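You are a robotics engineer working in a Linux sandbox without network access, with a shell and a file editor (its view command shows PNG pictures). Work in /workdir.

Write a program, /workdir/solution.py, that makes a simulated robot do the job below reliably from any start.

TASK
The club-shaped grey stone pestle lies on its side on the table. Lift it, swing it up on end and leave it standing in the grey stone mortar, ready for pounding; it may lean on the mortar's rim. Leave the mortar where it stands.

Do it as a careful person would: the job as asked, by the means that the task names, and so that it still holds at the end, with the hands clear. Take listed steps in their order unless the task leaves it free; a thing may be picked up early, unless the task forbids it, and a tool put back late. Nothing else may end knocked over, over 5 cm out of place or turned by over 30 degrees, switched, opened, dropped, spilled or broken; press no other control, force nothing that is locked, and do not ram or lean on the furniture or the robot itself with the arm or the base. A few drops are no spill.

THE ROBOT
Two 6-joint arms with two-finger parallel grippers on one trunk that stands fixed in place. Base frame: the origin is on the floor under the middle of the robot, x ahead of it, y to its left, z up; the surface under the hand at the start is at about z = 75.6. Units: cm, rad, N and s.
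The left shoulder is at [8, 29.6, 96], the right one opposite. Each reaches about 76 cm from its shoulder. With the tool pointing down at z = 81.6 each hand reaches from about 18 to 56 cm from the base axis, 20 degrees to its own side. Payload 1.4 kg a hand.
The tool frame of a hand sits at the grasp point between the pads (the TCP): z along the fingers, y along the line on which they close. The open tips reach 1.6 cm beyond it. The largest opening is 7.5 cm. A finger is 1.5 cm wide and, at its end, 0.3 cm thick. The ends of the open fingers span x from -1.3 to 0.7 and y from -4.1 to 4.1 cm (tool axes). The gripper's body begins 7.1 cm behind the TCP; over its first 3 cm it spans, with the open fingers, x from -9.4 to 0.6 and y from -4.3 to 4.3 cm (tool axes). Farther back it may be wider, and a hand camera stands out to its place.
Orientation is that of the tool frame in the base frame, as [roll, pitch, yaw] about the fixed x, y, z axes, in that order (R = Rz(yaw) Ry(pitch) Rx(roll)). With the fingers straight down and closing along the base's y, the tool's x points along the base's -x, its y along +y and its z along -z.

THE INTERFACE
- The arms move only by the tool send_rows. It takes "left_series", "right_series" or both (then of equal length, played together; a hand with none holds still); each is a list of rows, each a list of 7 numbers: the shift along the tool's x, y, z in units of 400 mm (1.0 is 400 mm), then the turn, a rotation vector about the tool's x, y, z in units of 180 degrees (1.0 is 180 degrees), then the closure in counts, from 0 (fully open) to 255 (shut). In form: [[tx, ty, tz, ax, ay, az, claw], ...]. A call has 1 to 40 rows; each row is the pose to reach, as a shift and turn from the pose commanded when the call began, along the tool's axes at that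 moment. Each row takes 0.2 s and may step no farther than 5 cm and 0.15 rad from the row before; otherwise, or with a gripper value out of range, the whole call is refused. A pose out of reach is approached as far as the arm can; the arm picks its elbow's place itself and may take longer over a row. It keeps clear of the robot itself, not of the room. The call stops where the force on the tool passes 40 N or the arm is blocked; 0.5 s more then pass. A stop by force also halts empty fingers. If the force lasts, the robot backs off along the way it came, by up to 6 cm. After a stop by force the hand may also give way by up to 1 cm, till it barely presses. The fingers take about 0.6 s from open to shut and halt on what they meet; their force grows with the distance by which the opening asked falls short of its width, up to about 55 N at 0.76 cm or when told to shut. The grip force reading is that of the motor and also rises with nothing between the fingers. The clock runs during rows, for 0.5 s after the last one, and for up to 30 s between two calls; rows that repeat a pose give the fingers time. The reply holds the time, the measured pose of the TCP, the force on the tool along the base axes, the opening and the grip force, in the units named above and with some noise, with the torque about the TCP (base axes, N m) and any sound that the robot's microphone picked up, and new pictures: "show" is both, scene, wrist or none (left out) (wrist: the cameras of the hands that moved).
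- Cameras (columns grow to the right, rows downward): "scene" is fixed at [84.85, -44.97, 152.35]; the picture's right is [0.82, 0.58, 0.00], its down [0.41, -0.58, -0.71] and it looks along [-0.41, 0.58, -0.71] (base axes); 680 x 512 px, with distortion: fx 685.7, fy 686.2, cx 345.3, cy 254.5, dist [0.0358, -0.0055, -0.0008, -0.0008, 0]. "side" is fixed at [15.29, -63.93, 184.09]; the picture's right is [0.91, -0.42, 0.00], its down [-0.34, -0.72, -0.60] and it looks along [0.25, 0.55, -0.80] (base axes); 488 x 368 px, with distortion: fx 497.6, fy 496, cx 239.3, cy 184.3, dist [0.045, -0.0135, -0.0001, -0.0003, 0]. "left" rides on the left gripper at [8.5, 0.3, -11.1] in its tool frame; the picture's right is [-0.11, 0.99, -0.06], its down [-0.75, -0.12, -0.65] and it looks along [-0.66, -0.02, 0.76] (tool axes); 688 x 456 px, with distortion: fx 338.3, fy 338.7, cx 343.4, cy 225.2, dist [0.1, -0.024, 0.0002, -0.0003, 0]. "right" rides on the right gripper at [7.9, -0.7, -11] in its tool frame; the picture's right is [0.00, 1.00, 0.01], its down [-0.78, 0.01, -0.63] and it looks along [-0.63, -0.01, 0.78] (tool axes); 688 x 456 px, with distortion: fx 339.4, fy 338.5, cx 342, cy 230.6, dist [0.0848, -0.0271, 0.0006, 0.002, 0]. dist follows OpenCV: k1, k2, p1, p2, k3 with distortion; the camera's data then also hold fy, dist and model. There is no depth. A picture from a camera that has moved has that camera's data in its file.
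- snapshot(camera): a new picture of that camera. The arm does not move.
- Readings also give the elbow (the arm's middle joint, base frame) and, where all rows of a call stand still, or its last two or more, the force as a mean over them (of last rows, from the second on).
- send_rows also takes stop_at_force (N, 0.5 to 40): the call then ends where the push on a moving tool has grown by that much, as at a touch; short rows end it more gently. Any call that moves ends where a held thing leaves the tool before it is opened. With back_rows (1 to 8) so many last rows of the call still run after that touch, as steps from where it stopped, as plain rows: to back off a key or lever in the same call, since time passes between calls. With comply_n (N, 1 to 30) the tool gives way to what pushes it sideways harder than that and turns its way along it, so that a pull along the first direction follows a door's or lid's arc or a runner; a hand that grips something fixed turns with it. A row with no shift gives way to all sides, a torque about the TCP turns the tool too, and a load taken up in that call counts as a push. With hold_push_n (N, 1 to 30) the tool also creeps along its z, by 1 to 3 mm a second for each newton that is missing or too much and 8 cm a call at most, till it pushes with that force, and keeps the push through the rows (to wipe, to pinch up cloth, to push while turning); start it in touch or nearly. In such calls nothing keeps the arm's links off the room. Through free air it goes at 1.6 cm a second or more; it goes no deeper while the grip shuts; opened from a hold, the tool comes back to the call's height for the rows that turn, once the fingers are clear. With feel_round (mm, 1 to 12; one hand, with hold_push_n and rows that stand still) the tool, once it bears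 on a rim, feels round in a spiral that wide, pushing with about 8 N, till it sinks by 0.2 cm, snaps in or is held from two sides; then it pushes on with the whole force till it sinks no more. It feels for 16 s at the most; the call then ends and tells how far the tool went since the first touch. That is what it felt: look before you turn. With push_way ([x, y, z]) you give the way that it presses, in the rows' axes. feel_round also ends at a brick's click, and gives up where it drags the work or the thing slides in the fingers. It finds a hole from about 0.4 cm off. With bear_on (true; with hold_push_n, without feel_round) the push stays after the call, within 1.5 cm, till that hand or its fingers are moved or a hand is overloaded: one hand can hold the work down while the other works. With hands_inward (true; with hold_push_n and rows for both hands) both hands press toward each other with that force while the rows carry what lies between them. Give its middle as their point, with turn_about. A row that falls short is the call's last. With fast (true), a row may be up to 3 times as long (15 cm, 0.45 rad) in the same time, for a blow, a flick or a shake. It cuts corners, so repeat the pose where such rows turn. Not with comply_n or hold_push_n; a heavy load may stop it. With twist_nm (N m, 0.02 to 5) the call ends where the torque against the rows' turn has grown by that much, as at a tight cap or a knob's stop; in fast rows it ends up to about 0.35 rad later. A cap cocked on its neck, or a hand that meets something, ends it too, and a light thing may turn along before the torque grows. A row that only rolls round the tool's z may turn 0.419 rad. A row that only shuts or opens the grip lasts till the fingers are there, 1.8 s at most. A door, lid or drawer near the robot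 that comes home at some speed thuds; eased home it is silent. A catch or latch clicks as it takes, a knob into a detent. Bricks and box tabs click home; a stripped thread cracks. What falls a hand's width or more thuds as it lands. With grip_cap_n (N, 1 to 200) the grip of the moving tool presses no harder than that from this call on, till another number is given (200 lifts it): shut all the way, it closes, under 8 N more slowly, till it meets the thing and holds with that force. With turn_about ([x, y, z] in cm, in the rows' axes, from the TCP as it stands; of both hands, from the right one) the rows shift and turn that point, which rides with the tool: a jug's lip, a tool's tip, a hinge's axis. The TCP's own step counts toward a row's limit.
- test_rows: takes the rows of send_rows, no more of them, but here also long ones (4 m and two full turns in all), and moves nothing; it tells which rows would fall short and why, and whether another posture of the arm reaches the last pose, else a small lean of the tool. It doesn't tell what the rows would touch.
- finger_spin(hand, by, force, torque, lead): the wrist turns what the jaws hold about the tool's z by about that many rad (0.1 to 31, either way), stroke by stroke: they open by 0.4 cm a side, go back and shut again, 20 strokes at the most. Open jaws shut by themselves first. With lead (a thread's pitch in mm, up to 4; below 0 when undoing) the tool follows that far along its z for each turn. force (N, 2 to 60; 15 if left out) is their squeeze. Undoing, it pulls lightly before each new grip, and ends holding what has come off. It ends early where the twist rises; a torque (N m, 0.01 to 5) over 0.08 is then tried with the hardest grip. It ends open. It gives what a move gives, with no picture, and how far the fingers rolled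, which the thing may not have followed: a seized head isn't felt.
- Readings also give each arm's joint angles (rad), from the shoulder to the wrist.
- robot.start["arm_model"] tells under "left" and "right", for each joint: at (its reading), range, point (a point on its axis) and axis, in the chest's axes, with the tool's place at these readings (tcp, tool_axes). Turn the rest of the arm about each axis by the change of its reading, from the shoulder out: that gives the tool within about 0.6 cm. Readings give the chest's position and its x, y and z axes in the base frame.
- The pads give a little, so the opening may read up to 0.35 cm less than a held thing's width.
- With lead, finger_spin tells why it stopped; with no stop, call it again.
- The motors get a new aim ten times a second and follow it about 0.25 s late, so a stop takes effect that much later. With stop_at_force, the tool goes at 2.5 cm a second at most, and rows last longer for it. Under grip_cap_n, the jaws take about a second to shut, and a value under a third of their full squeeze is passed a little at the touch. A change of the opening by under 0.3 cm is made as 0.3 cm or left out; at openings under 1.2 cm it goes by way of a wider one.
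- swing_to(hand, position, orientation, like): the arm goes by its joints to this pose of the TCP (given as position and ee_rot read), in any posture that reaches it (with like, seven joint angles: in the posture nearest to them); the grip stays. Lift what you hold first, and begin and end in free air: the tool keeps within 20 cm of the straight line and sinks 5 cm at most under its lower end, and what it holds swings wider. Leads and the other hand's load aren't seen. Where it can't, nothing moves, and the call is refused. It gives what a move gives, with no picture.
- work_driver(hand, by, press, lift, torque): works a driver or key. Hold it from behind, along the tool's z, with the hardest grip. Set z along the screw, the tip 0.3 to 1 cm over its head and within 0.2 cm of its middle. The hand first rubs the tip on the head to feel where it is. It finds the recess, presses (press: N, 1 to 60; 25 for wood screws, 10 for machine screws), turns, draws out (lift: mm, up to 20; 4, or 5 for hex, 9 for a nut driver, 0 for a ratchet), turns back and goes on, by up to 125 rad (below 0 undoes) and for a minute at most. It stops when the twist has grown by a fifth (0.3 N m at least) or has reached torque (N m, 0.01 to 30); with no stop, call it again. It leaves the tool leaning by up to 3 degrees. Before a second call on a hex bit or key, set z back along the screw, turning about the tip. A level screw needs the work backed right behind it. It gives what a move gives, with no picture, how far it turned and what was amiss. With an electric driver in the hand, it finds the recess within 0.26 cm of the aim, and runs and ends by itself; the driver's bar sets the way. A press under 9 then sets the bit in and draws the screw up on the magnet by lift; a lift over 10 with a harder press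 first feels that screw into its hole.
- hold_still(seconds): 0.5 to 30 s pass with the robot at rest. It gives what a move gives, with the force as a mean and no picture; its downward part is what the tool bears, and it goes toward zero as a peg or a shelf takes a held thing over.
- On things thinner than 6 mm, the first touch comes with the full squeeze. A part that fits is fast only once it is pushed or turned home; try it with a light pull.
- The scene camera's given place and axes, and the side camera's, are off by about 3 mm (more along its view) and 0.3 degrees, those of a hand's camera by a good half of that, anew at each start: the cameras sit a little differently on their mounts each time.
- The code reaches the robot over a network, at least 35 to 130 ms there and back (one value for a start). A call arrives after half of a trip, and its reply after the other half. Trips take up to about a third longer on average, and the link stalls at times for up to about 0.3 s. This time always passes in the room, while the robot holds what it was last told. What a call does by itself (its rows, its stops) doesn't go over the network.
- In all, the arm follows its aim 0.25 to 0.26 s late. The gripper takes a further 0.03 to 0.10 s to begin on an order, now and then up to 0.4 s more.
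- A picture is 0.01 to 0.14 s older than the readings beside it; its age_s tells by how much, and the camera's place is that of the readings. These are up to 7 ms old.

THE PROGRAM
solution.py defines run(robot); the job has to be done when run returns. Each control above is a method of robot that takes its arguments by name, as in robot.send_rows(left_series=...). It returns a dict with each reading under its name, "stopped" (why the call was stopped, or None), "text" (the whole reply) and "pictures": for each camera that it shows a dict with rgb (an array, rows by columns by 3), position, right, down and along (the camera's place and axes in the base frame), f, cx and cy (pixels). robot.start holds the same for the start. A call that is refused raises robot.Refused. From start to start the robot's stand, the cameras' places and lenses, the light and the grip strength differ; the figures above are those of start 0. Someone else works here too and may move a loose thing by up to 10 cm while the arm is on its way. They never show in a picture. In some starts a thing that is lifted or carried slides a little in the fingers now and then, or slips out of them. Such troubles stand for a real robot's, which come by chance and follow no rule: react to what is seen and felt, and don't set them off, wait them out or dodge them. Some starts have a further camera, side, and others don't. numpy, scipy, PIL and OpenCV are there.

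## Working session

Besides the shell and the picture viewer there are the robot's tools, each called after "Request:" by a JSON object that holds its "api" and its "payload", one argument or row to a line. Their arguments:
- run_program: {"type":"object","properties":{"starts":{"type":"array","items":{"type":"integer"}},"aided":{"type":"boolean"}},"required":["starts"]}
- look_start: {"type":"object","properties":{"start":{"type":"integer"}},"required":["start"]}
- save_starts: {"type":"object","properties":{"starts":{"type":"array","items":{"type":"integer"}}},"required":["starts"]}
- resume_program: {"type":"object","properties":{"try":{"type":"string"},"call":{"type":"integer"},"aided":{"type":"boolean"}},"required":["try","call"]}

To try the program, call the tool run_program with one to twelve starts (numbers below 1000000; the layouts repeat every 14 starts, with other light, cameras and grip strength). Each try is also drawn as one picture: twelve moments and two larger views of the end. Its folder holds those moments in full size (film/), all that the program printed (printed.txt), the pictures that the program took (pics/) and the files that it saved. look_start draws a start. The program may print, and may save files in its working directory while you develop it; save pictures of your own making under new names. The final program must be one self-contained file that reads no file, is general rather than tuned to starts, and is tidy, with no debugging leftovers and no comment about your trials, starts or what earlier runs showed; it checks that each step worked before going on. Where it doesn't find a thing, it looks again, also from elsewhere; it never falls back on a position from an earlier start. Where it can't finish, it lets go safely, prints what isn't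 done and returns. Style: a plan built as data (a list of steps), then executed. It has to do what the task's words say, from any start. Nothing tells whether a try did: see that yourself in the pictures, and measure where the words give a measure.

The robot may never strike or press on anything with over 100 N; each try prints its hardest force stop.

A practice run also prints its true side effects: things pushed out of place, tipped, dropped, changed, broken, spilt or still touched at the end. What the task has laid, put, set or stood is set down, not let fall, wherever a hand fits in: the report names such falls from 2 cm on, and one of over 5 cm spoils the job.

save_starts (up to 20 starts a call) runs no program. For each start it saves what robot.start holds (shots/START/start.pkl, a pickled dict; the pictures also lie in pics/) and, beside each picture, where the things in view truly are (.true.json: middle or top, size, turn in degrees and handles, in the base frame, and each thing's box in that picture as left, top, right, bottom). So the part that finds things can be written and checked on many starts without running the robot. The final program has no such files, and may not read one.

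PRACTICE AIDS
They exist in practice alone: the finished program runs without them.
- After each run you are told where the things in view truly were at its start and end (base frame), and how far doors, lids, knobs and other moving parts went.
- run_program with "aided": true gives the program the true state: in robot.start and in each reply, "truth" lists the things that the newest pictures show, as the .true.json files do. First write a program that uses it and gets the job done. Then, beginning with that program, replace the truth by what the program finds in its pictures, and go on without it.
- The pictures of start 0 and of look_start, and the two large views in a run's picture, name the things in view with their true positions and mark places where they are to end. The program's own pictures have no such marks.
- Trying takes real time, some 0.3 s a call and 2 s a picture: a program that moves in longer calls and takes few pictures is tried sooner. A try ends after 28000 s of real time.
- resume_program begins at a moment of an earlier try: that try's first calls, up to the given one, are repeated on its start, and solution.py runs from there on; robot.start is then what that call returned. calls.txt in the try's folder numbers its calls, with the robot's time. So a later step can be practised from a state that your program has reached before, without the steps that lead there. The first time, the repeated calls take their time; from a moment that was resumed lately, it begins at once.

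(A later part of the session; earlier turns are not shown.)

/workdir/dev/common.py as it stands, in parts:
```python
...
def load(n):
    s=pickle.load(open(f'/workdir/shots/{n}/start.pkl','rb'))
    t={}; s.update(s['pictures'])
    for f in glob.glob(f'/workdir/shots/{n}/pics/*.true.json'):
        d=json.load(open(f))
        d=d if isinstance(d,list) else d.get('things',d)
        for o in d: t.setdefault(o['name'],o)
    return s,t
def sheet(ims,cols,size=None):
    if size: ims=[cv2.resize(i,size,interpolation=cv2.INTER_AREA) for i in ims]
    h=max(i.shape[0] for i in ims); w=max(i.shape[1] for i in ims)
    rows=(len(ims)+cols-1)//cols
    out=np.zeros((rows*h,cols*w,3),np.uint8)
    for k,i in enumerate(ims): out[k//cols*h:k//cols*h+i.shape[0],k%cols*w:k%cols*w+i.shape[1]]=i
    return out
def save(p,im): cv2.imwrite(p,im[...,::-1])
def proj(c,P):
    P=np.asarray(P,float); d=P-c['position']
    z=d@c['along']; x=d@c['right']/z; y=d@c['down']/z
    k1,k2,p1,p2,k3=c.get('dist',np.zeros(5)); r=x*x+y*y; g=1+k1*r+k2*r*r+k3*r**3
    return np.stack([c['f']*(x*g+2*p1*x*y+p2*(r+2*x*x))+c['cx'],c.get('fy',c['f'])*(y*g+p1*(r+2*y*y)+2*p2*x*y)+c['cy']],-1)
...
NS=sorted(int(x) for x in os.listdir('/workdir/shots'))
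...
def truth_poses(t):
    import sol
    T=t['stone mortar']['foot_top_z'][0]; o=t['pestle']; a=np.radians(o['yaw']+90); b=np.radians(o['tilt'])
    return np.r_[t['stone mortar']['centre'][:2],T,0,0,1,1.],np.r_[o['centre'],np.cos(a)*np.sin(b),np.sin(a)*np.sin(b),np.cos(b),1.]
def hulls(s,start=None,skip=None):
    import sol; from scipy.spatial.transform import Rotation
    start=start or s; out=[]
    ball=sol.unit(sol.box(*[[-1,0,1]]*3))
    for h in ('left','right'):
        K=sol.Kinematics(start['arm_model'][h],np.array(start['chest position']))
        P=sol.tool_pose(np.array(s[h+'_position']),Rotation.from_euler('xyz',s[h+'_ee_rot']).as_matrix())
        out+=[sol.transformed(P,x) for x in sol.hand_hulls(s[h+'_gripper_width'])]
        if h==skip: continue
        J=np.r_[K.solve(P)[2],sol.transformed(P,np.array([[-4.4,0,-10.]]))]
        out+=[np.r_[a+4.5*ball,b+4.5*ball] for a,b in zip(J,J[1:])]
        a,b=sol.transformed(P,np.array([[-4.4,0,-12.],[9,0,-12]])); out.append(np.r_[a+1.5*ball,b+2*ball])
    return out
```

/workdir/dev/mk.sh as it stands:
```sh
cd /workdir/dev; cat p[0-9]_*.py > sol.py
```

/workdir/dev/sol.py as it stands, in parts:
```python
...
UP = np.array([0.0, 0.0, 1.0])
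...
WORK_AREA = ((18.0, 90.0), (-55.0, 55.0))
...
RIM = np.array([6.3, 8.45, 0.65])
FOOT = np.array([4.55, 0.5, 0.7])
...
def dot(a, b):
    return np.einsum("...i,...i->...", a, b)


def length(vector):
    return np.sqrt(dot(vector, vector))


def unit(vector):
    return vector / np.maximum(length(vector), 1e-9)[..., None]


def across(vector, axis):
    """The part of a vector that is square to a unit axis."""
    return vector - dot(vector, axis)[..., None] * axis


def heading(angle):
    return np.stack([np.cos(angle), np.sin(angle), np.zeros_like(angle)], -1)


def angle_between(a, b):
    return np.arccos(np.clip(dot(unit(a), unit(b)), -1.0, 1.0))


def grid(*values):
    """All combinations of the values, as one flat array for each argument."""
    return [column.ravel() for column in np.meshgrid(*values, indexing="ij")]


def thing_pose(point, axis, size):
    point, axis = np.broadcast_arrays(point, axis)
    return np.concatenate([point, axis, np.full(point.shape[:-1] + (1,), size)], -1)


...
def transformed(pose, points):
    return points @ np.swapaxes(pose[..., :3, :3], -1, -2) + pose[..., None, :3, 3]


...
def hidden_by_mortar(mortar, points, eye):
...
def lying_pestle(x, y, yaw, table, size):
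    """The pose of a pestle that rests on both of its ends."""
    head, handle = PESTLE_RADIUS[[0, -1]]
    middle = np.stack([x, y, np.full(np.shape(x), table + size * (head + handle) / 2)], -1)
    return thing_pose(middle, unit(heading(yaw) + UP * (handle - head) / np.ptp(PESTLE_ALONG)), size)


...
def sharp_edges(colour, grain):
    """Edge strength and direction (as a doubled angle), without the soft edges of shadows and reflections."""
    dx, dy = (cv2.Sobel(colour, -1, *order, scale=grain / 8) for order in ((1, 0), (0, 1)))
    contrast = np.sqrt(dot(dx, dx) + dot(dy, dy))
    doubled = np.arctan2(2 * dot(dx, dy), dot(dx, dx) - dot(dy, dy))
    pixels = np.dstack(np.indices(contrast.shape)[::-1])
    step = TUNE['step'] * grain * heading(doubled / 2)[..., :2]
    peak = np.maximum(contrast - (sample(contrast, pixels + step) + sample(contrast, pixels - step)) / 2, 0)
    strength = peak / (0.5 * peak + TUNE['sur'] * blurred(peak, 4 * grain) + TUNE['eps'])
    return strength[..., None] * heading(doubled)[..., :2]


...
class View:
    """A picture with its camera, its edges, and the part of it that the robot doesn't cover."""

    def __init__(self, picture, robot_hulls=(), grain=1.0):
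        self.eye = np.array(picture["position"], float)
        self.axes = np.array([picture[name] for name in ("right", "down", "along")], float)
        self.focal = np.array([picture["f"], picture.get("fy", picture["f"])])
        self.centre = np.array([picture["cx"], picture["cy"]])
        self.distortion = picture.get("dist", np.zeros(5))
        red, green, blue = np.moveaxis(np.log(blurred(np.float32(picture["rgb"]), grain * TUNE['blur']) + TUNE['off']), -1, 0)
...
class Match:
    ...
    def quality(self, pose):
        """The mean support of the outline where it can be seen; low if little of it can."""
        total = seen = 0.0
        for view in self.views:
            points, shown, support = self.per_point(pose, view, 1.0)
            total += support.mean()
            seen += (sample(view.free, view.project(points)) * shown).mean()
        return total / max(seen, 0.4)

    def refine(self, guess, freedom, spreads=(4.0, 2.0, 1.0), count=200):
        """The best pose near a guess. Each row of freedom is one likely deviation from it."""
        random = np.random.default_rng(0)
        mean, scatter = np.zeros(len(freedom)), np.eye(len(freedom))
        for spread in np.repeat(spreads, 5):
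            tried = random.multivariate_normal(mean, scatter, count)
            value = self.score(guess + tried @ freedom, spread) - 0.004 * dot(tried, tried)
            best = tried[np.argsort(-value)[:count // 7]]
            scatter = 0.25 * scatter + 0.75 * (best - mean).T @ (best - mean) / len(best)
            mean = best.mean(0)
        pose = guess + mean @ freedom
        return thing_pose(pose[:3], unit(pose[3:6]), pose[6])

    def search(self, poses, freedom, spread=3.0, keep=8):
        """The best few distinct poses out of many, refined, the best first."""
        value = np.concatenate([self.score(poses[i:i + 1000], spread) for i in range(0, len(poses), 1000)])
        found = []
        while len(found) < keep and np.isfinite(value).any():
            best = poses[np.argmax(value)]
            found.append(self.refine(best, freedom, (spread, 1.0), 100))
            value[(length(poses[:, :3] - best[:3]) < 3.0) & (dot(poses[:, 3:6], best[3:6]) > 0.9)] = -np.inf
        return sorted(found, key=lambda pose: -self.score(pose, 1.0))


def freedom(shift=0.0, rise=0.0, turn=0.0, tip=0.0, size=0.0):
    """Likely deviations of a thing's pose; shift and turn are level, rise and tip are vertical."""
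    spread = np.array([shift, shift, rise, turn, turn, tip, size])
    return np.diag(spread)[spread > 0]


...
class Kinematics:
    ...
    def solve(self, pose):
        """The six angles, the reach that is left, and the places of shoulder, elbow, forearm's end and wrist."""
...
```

View /workdir/dev/a.png

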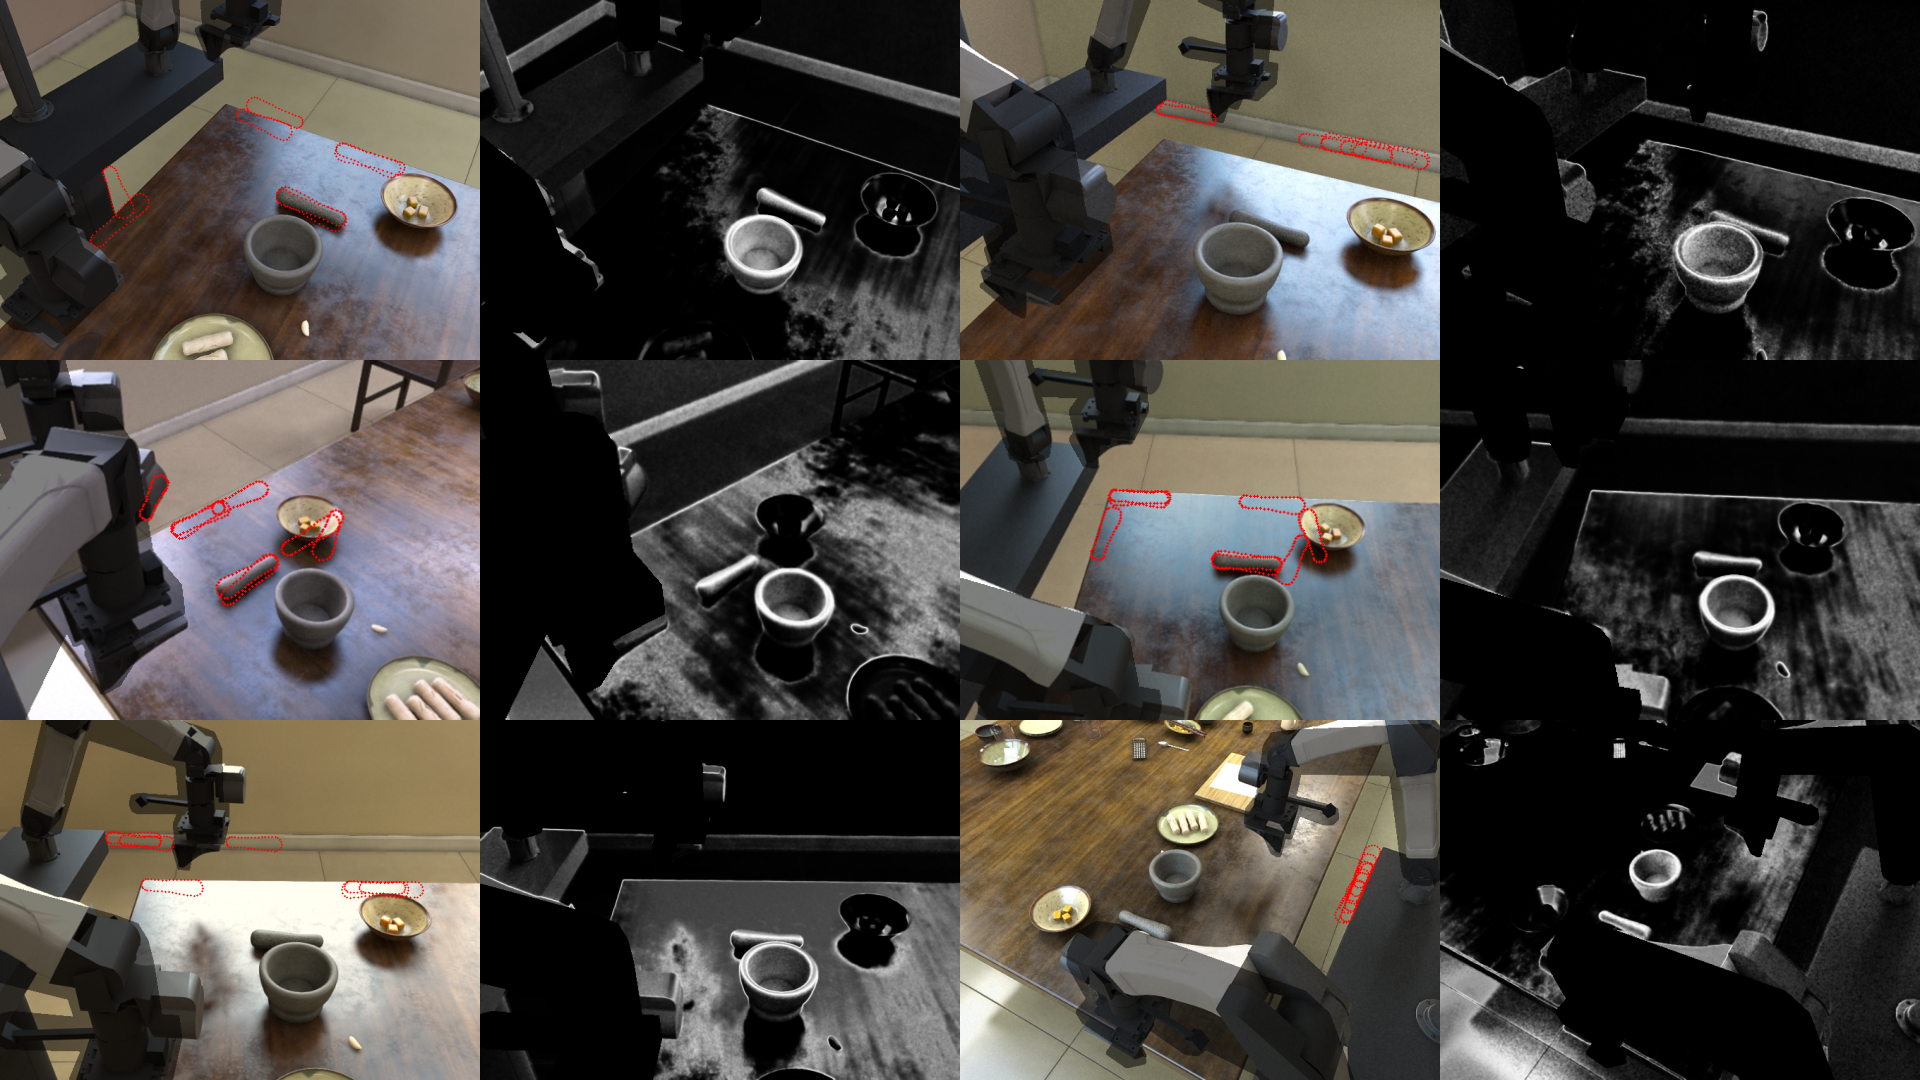

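```bash
cd /workdir/dev; cat > p2_vision.py <<'E'
# ---------------------------------------------------------------- seeing

def blurred(image, sigma):
    return cv2.GaussianBlur(image, (0, 0), sigma)


def sample(image, pixels):
    """Values of an image at an array of pixel places; zero outside it."""
    flat = np.clip(pixels, -9, 9999).astype(np.float32).reshape(-1, pixels.shape[-2], 2)
    return cv2.remap(image, flat, None, cv2.INTER_LINEAR).reshape(pixels.shape[:-1] + image.shape[2:])


def sharp_edges(colour, grain):
    """Edge strength and direction (as a doubled angle), without the soft edges of shadows and reflections."""
    dx, dy = (cv2.Sobel(colour, -1, *order, scale=grain / 8) for order in ((1, 0), (0, 1)))
    contrast = np.sqrt(dot(dx, dx) + dot(dy, dy))
    doubled = np.arctan2(2 * dot(dx, dy), dot(dx, dx) - dot(dy, dy))
    pixels = np.dstack(np.indices(contrast.shape)[::-1])
    step = 2 * grain * heading(doubled / 2)[..., :2]
    peak = np.maximum(contrast - (sample(contrast, pixels + step) + sample(contrast, pixels - step)) / 2, 0)
    strength = peak / (0.5 * peak + blurred(peak, 4 * grain) + 0.005)
    return strength[..., None] * heading(doubled)[..., :2]


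class View:
    """A picture with its camera, its edges, and the part of it that the robot doesn't cover."""

    def __init__(self, picture, robot_hulls, grain=1.0):
        self.eye = np.array(picture["position"], float)
        self.axes = np.array([picture[name] for name in ("right", "down", "along")], float)
        self.focal = np.array([picture["f"], picture.get("fy", picture["f"])])
        self.centre = np.array([picture["cx"], picture["cy"]])
        self.distortion = picture.get("dist", np.zeros(5))
        red, green, blue = np.moveaxis(np.log(blurred(np.float32(picture["rgb"]), 0.75 * grain) + 25), -1, 0)
        self.colour = np.dstack([(red + green + blue) / 3, 2 * (red - blue), 2 * green - red - blue])
        self.free = np.ones(red.shape, np.float32)
        for hull in robot_hulls:
            hull = hull[(hull - self.eye) @ self.axes[2] > 1.0]
            if len(hull) > 2:
                cv2.fillConvexPoly(self.free, cv2.convexHull(np.int32(self.project(hull))), 0)
        self.free = cv2.erode(self.free, np.ones((5, 5)))
        self.edges = sharp_edges(self.colour, grain) * self.free[..., None]
        self.grain, self.spread_edges, self.stone = grain, {}, None

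    def project(self, points):
        local = (points - self.eye) @ self.axes.T
        x, y = (local[..., i] / np.maximum(local[..., 2], 0.1) for i in (0, 1))
        k1, k2, p1, p2, k3 = self.distortion
        r2 = np.minimum(x * x + y * y, 2.0)
        gain = 1 + r2 * (k1 + r2 * (k2 + r2 * k3)) + 2 * np.clip(p1 * y + p2 * x, -0.01, 0.01)
        return np.stack([x * gain + p2 * r2, y * gain + p1 * r2], -1) * self.focal + self.centre

    def at(self, image, points):
        return sample(image, self.project(points))

    def learn_stone(self, mortar):
        """Rate each pixel by how like the mortar's rim it is in this camera's colours."""
        rim = mortar[:3] + mortar[6] * (RIM[0] * heading(np.linspace(0, 2 * np.pi, 40)) + RIM[1] * UP)
        rim = rim[self.at(self.free, rim) > 0.99]
        if len(rim) > 8:
            difference = (self.colour - np.median(self.at(self.colour, rim), 0) + [0.15, 0, 0]) / [0.4, 0.22, 0.07]
            self.stone = np.float32(np.exp(-0.5 * dot(difference, difference)))

    def edge_support(self, points, normals, spread):
        """How well each outline point lies on an edge of its direction, give or take spread grains."""
        if spread not in self.spread_edges:
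            ridges = blurred(self.edges, spread * self.grain) - blurred(self.edges, (2 * spread + 6) * self.grain)
            self.spread_edges[spread] = ridges * np.float32(np.hypot(1, spread / 2)) * self.free[..., None]
        pixels = self.project(points)
        nx, ny = np.moveaxis(unit(self.project(points + 0.1 * normals) - pixels), -1, 0)
        edge = sample(self.spread_edges[spread], pixels)
        return edge[..., 0] * (nx * nx - ny * ny) + edge[..., 1] * 2 * nx * ny

    def colour_support(self, points, normals):
        """How much more like stone the picture is just inside each outline point than just outside."""
        if self.stone is None:
            return 0.0
        inner, outer = self.project(points - 0.7 * normals), self.project(points + 0.7 * normals)
        shown = sample(self.free, inner)
        return (sample(self.stone, inner) - sample(self.stone, outer) * sample(self.free, outer) - 0.2) * shown


class Match:
    """Compares poses of one shape with a set of views. A mortar, if given, may hide part of the shape."""

    def __init__(self, outline, views, mortar=None):
        self.outline, self.views, self.mortar = outline, views, mortar

    def shown(self, points, view):
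        return True if self.mortar is None else ~hidden_by_mortar(self.mortar, points, view.eye)

    def score(self, poses, spread=1.0):
        total = np.zeros(poses.shape[:-1])
        for view in self.views:
            points, normals = self.outline(poses, view.eye)
            support = view.edge_support(points, normals, spread) + TUNE['col'] * view.colour_support(points, normals)
            total += (support * self.shown(points, view)).mean(-1)
        return total

    def quality(self, pose):
        """The mean support of the outline where it can be seen; low if little of it can."""
        outlines = [(view, self.outline(pose, view.eye)[0]) for view in self.views]
        seen = sum((view.at(view.free, points) * self.shown(points, view)).mean() for view, points in outlines)
        return self.score(pose) / max(seen, 0.4)

    def refine(self, guess, freedom, spreads=(3.0, 2.0, 1.0), count=300):
        """The best pose near a guess. Each row of freedom is one likely deviation from it."""
        random = np.random.default_rng(0)
        mean, scatter = np.zeros(len(freedom)), np.eye(len(freedom))
        for spread in np.repeat(spreads, 5):
            tried = random.multivariate_normal(mean, scatter, count)
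            value = self.score(guess + tried @ freedom, spread) - 0.004 * dot(tried, tried)
            best = tried[np.argsort(-value)[:count // 7]]
            scatter = 0.25 * scatter + 0.75 * (best - mean).T @ (best - mean) / len(best)
            mean = best.mean(0)
        pose = guess + mean @ freedom
        return thing_pose(pose[:3], unit(pose[3:6]), pose[6])

    def search(self, poses, freedom, keep):
        """The best few distinct poses out of many, refined, the best first."""
        value = np.concatenate([self.score(poses[i:i + 1000], 3.0) for i in range(0, len(poses), 1000)])
        found = []
        while len(found) < keep and np.isfinite(value).any():
            best = poses[np.argmax(value)]
            found.append(self.refine(best, freedom, (2.0, 1.0), 140))
            value[(length(poses[:, :3] - best[:3]) < 3.0) & (dot(poses[:, 3:6], best[3:6]) > 0.9)] = -np.inf
        return sorted(found, key=self.score, reverse=True)


TUNE = dict(col=0.6)


def freedom(shift=0.0, rise=0.0, turn=0.0, tip=0.0, size=0.0):
    """Likely deviations of a thing's pose; shift and turn are level, rise and tip are vertical."""
    spread = np.array([shift, shift, rise, turn, turn, tip, size])
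    return np.diag(spread)[spread > 0]


def find_mortar(views, table, table_doubt):
    """The mortar's pose, or None. Each camera's small mounting error is taken out, with the mortar as its mark."""
    match = Match(mortar_outline, views)
    x, y, z = grid(*(np.arange(*span, 1.0) for span in WORK_AREA), table + table_doubt * np.array([-1, 0, 1]))
    rough = match.search(thing_pose(np.stack([x, y, z], -1), UP, 1.0), freedom(0.7, table_doubt, size=0.04), 3)[0]
    weights, pull, sightings = np.diag([1e-6, 1e-6, table_doubt ** -2]), UP * table / table_doubt ** 2, []
    for view in views:
        alone = Match(mortar_outline, [view])
        seen = alone.refine(rough, freedom(0.7, size=0.03))
        if alone.score(seen) > 0.25:
            square_to_sight = across(np.eye(3), unit(seen[:3] - view.eye)) / 0.4 ** 2
            weights, pull = weights + square_to_sight, pull + square_to_sight @ seen[:3]
            sightings.append((view, seen, alone.quality(seen)))
    if not any(quality > 0.4 for _, _, quality in sightings):
        return None
    foot, sizes = np.linalg.solve(weights, pull), []
    for view, seen, _ in sightings:
        sizes.append(seen[6] * length(foot - view.eye) / length(seen[:3] - view.eye))
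        view.eye = view.eye + across(foot - seen[:3], unit(seen[:3] - view.eye))
    return thing_pose(foot, UP, np.mean(sizes))


def find_lying_pestles(views, mortar):
    """Poses in which the pestle may lie on the table, each with its merit, the best first."""
    for view in views:
        view.learn_stone(mortar)
    match = Match(pestle_outline, views, mortar)
    x, y, yaw = grid(*(np.arange(*span, 1.25) for span in WORK_AREA), np.arange(24) * np.pi / 12)
    poses = lying_pestle(x, y, yaw, mortar[2], 1.0)
    poses = poses[length(poses[:, :2] - mortar[:2]) > FOOT[0] + 1.5]
    found = []
    for pose in match.search(poses, freedom(0.7, 0.1, 0.12, size=0.03), 10):
        reverse = lying_pestle(*pose[:2], np.arctan2(-pose[4], -pose[3]), mortar[2], 1.0)
        pose = max(pose, match.refine(reverse, freedom(0.4, 0.1, 0.04, size=0.03), (2.0, 1.0), 140), key=match.score)
        # A table's edge or a skirting board goes on matching beyond the ends, a pestle doesn't.
        beyond = match.score(thing_pose(pose[:3] + np.outer([-14, 14], pose[3:6]), pose[3:6], pose[6]), 3.0)
        found.append((match.score(pose) - max(beyond.max(), 0.0), pose))
    return sorted(found, key=lambda item: -item[0])


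E
python3 - <<'E'
s=open('common.py').read()
s=s.replace("        a,b=sol.transformed(P,np.array([[-4.4,0,-12.]","        hg=np.cross([0,0,1],sol.unit(J[0]-K.base)); out.append(np.r_[J[3]+4*ball,J[3]+7*np.cross(sol.unit(J[3]-J[2]),hg)+4.5*ball])\n        a,b=sol.transformed(P,np.array([[-4.4,0,-12.]")
open('common.py','w').write(s)
E
sh mk.sh; cat > t_vis.py <<'E'
from common import *; import sol; from sol import *; import time,sys
from multiprocessing import Pool
cv2.setNumThreads(1)
def one(a):
    n,tune=a; sol.TUNE.update(tune)
    s,t=load(n); out=[]; H=hulls(s); mt,pt=truth_poses(t); T=mt[2]
    for cams in (['scene'],['side'],['scene','side']):
        V=[View(s[cam],H) for cam in cams]; m=find_mortar(V,76.,.7)
        if m is None: out.append([n,9,9,1,0,1,9,9]); continue
        g=find_lying_pestles(V,m)
        good=lambda k: length(k[:2]-pt[:2])<2.5 and k[3:6]@pt[3:6]>.98
        p=g[0][1]
        out.append([n,length(m[:2]-mt[:2]),abs(m[2]-mt[2]),m[6],max([q for q,k in g if good(k)]+[0]),max([q for q,k in g if not good(k)]+[0]),length(p[:2]-pt[:2]),np.degrees(angle_between(p[3:6],pt[3:6]))])
    return out
base=dict(sol.TUNE)
np.set_printoptions(precision=2,suppress=True,linewidth=200)
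with Pool(2) as p:
  for tune in eval(sys.argv[1]):
    r=np.array(p.map(one,[(n,{**base,**tune}) for n in NS]))
    print(tune)
    for c in (0,1,2):
        x=r[:,c]; P=np.percentile; print('   Mxy',P(x[:,1],[50,100]),'z',P(x[:,2],[50,100]),'s',P(x[:,3],[0,50,100]),'P',P(x[:,4],[0,10,50]),'false',P(x[:,5],[50,100]),'err',P(x[:,6],[50,100]),P(x[:,7],[50,100]),'miss',x[x[:,4]<=x[:,5],0].astype(int))
E
export OMP_NUM_THREADS=1 OPENBLAS_NUM_THREADS=1; time python3 t_vis.py "[{}]"
```

```text
{}
   Mxy [0.56 1.71] z [0.4 1. ] s [0.99 1.   1.02] P [0.4  0.55 0.84] false [0.37 0.62] err [0.65 1.69] [  0.5  167.19] miss [26]
   Mxy [0.48 1.95] z [0.4 1. ] s [0.99 1.   1.02] P [0.   0.55 0.75] false [0.41 0.68] err [0.55 1.86] [  0.52 167.31] miss [12 16]
   Mxy [0.31 1.28] z [0.3 1. ] s [0.99 1.   1.02] P [1.2  1.33 1.6 ] false [0.56 1.16] err [0.38 1.26] [0.52 1.61] miss []
real	3m43.584s
user	7m21.989s
sys	0m1.635s
```

```bash
cd /workdir/dev; python3 - <<'E'
import pickle
from common import *
L=pickle.load(open('../runs/003_start0/log.pkl','rb'))
for t,r in L:
    if t in('pre2','in2') and 'time' in r: print(t,r['stopped'],r['text'].split('chest axes')[1][55:400])
# table edges, rectified
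ims=[]
for n in (3,10,13,2):
    s,t=load(n); m,p=truth_poses(t)
    X,Y=np.meshgrid(np.arange(100,0,-.25),np.arange(60,-60,-.25),indexing='ij')
    uv=proj(s['scene'],np.dstack([X,Y,0*X+m[2]])).astype(np.float32)
    im=cv2.remap(s['scene']['rgb'],uv,None,cv2.INTER_LINEAR); im[::40]=(0,255,255); im[:,::40]=(0,255,255); im[:,240]=(255,0,0); im[200]=(255,0,0); ims.append(im)
save('a.png',sheet(ims,4))
E
```

```text
pre2 None 
pre2 None 
in2 None 
in2 None 
in2 None 
in2 None 
```

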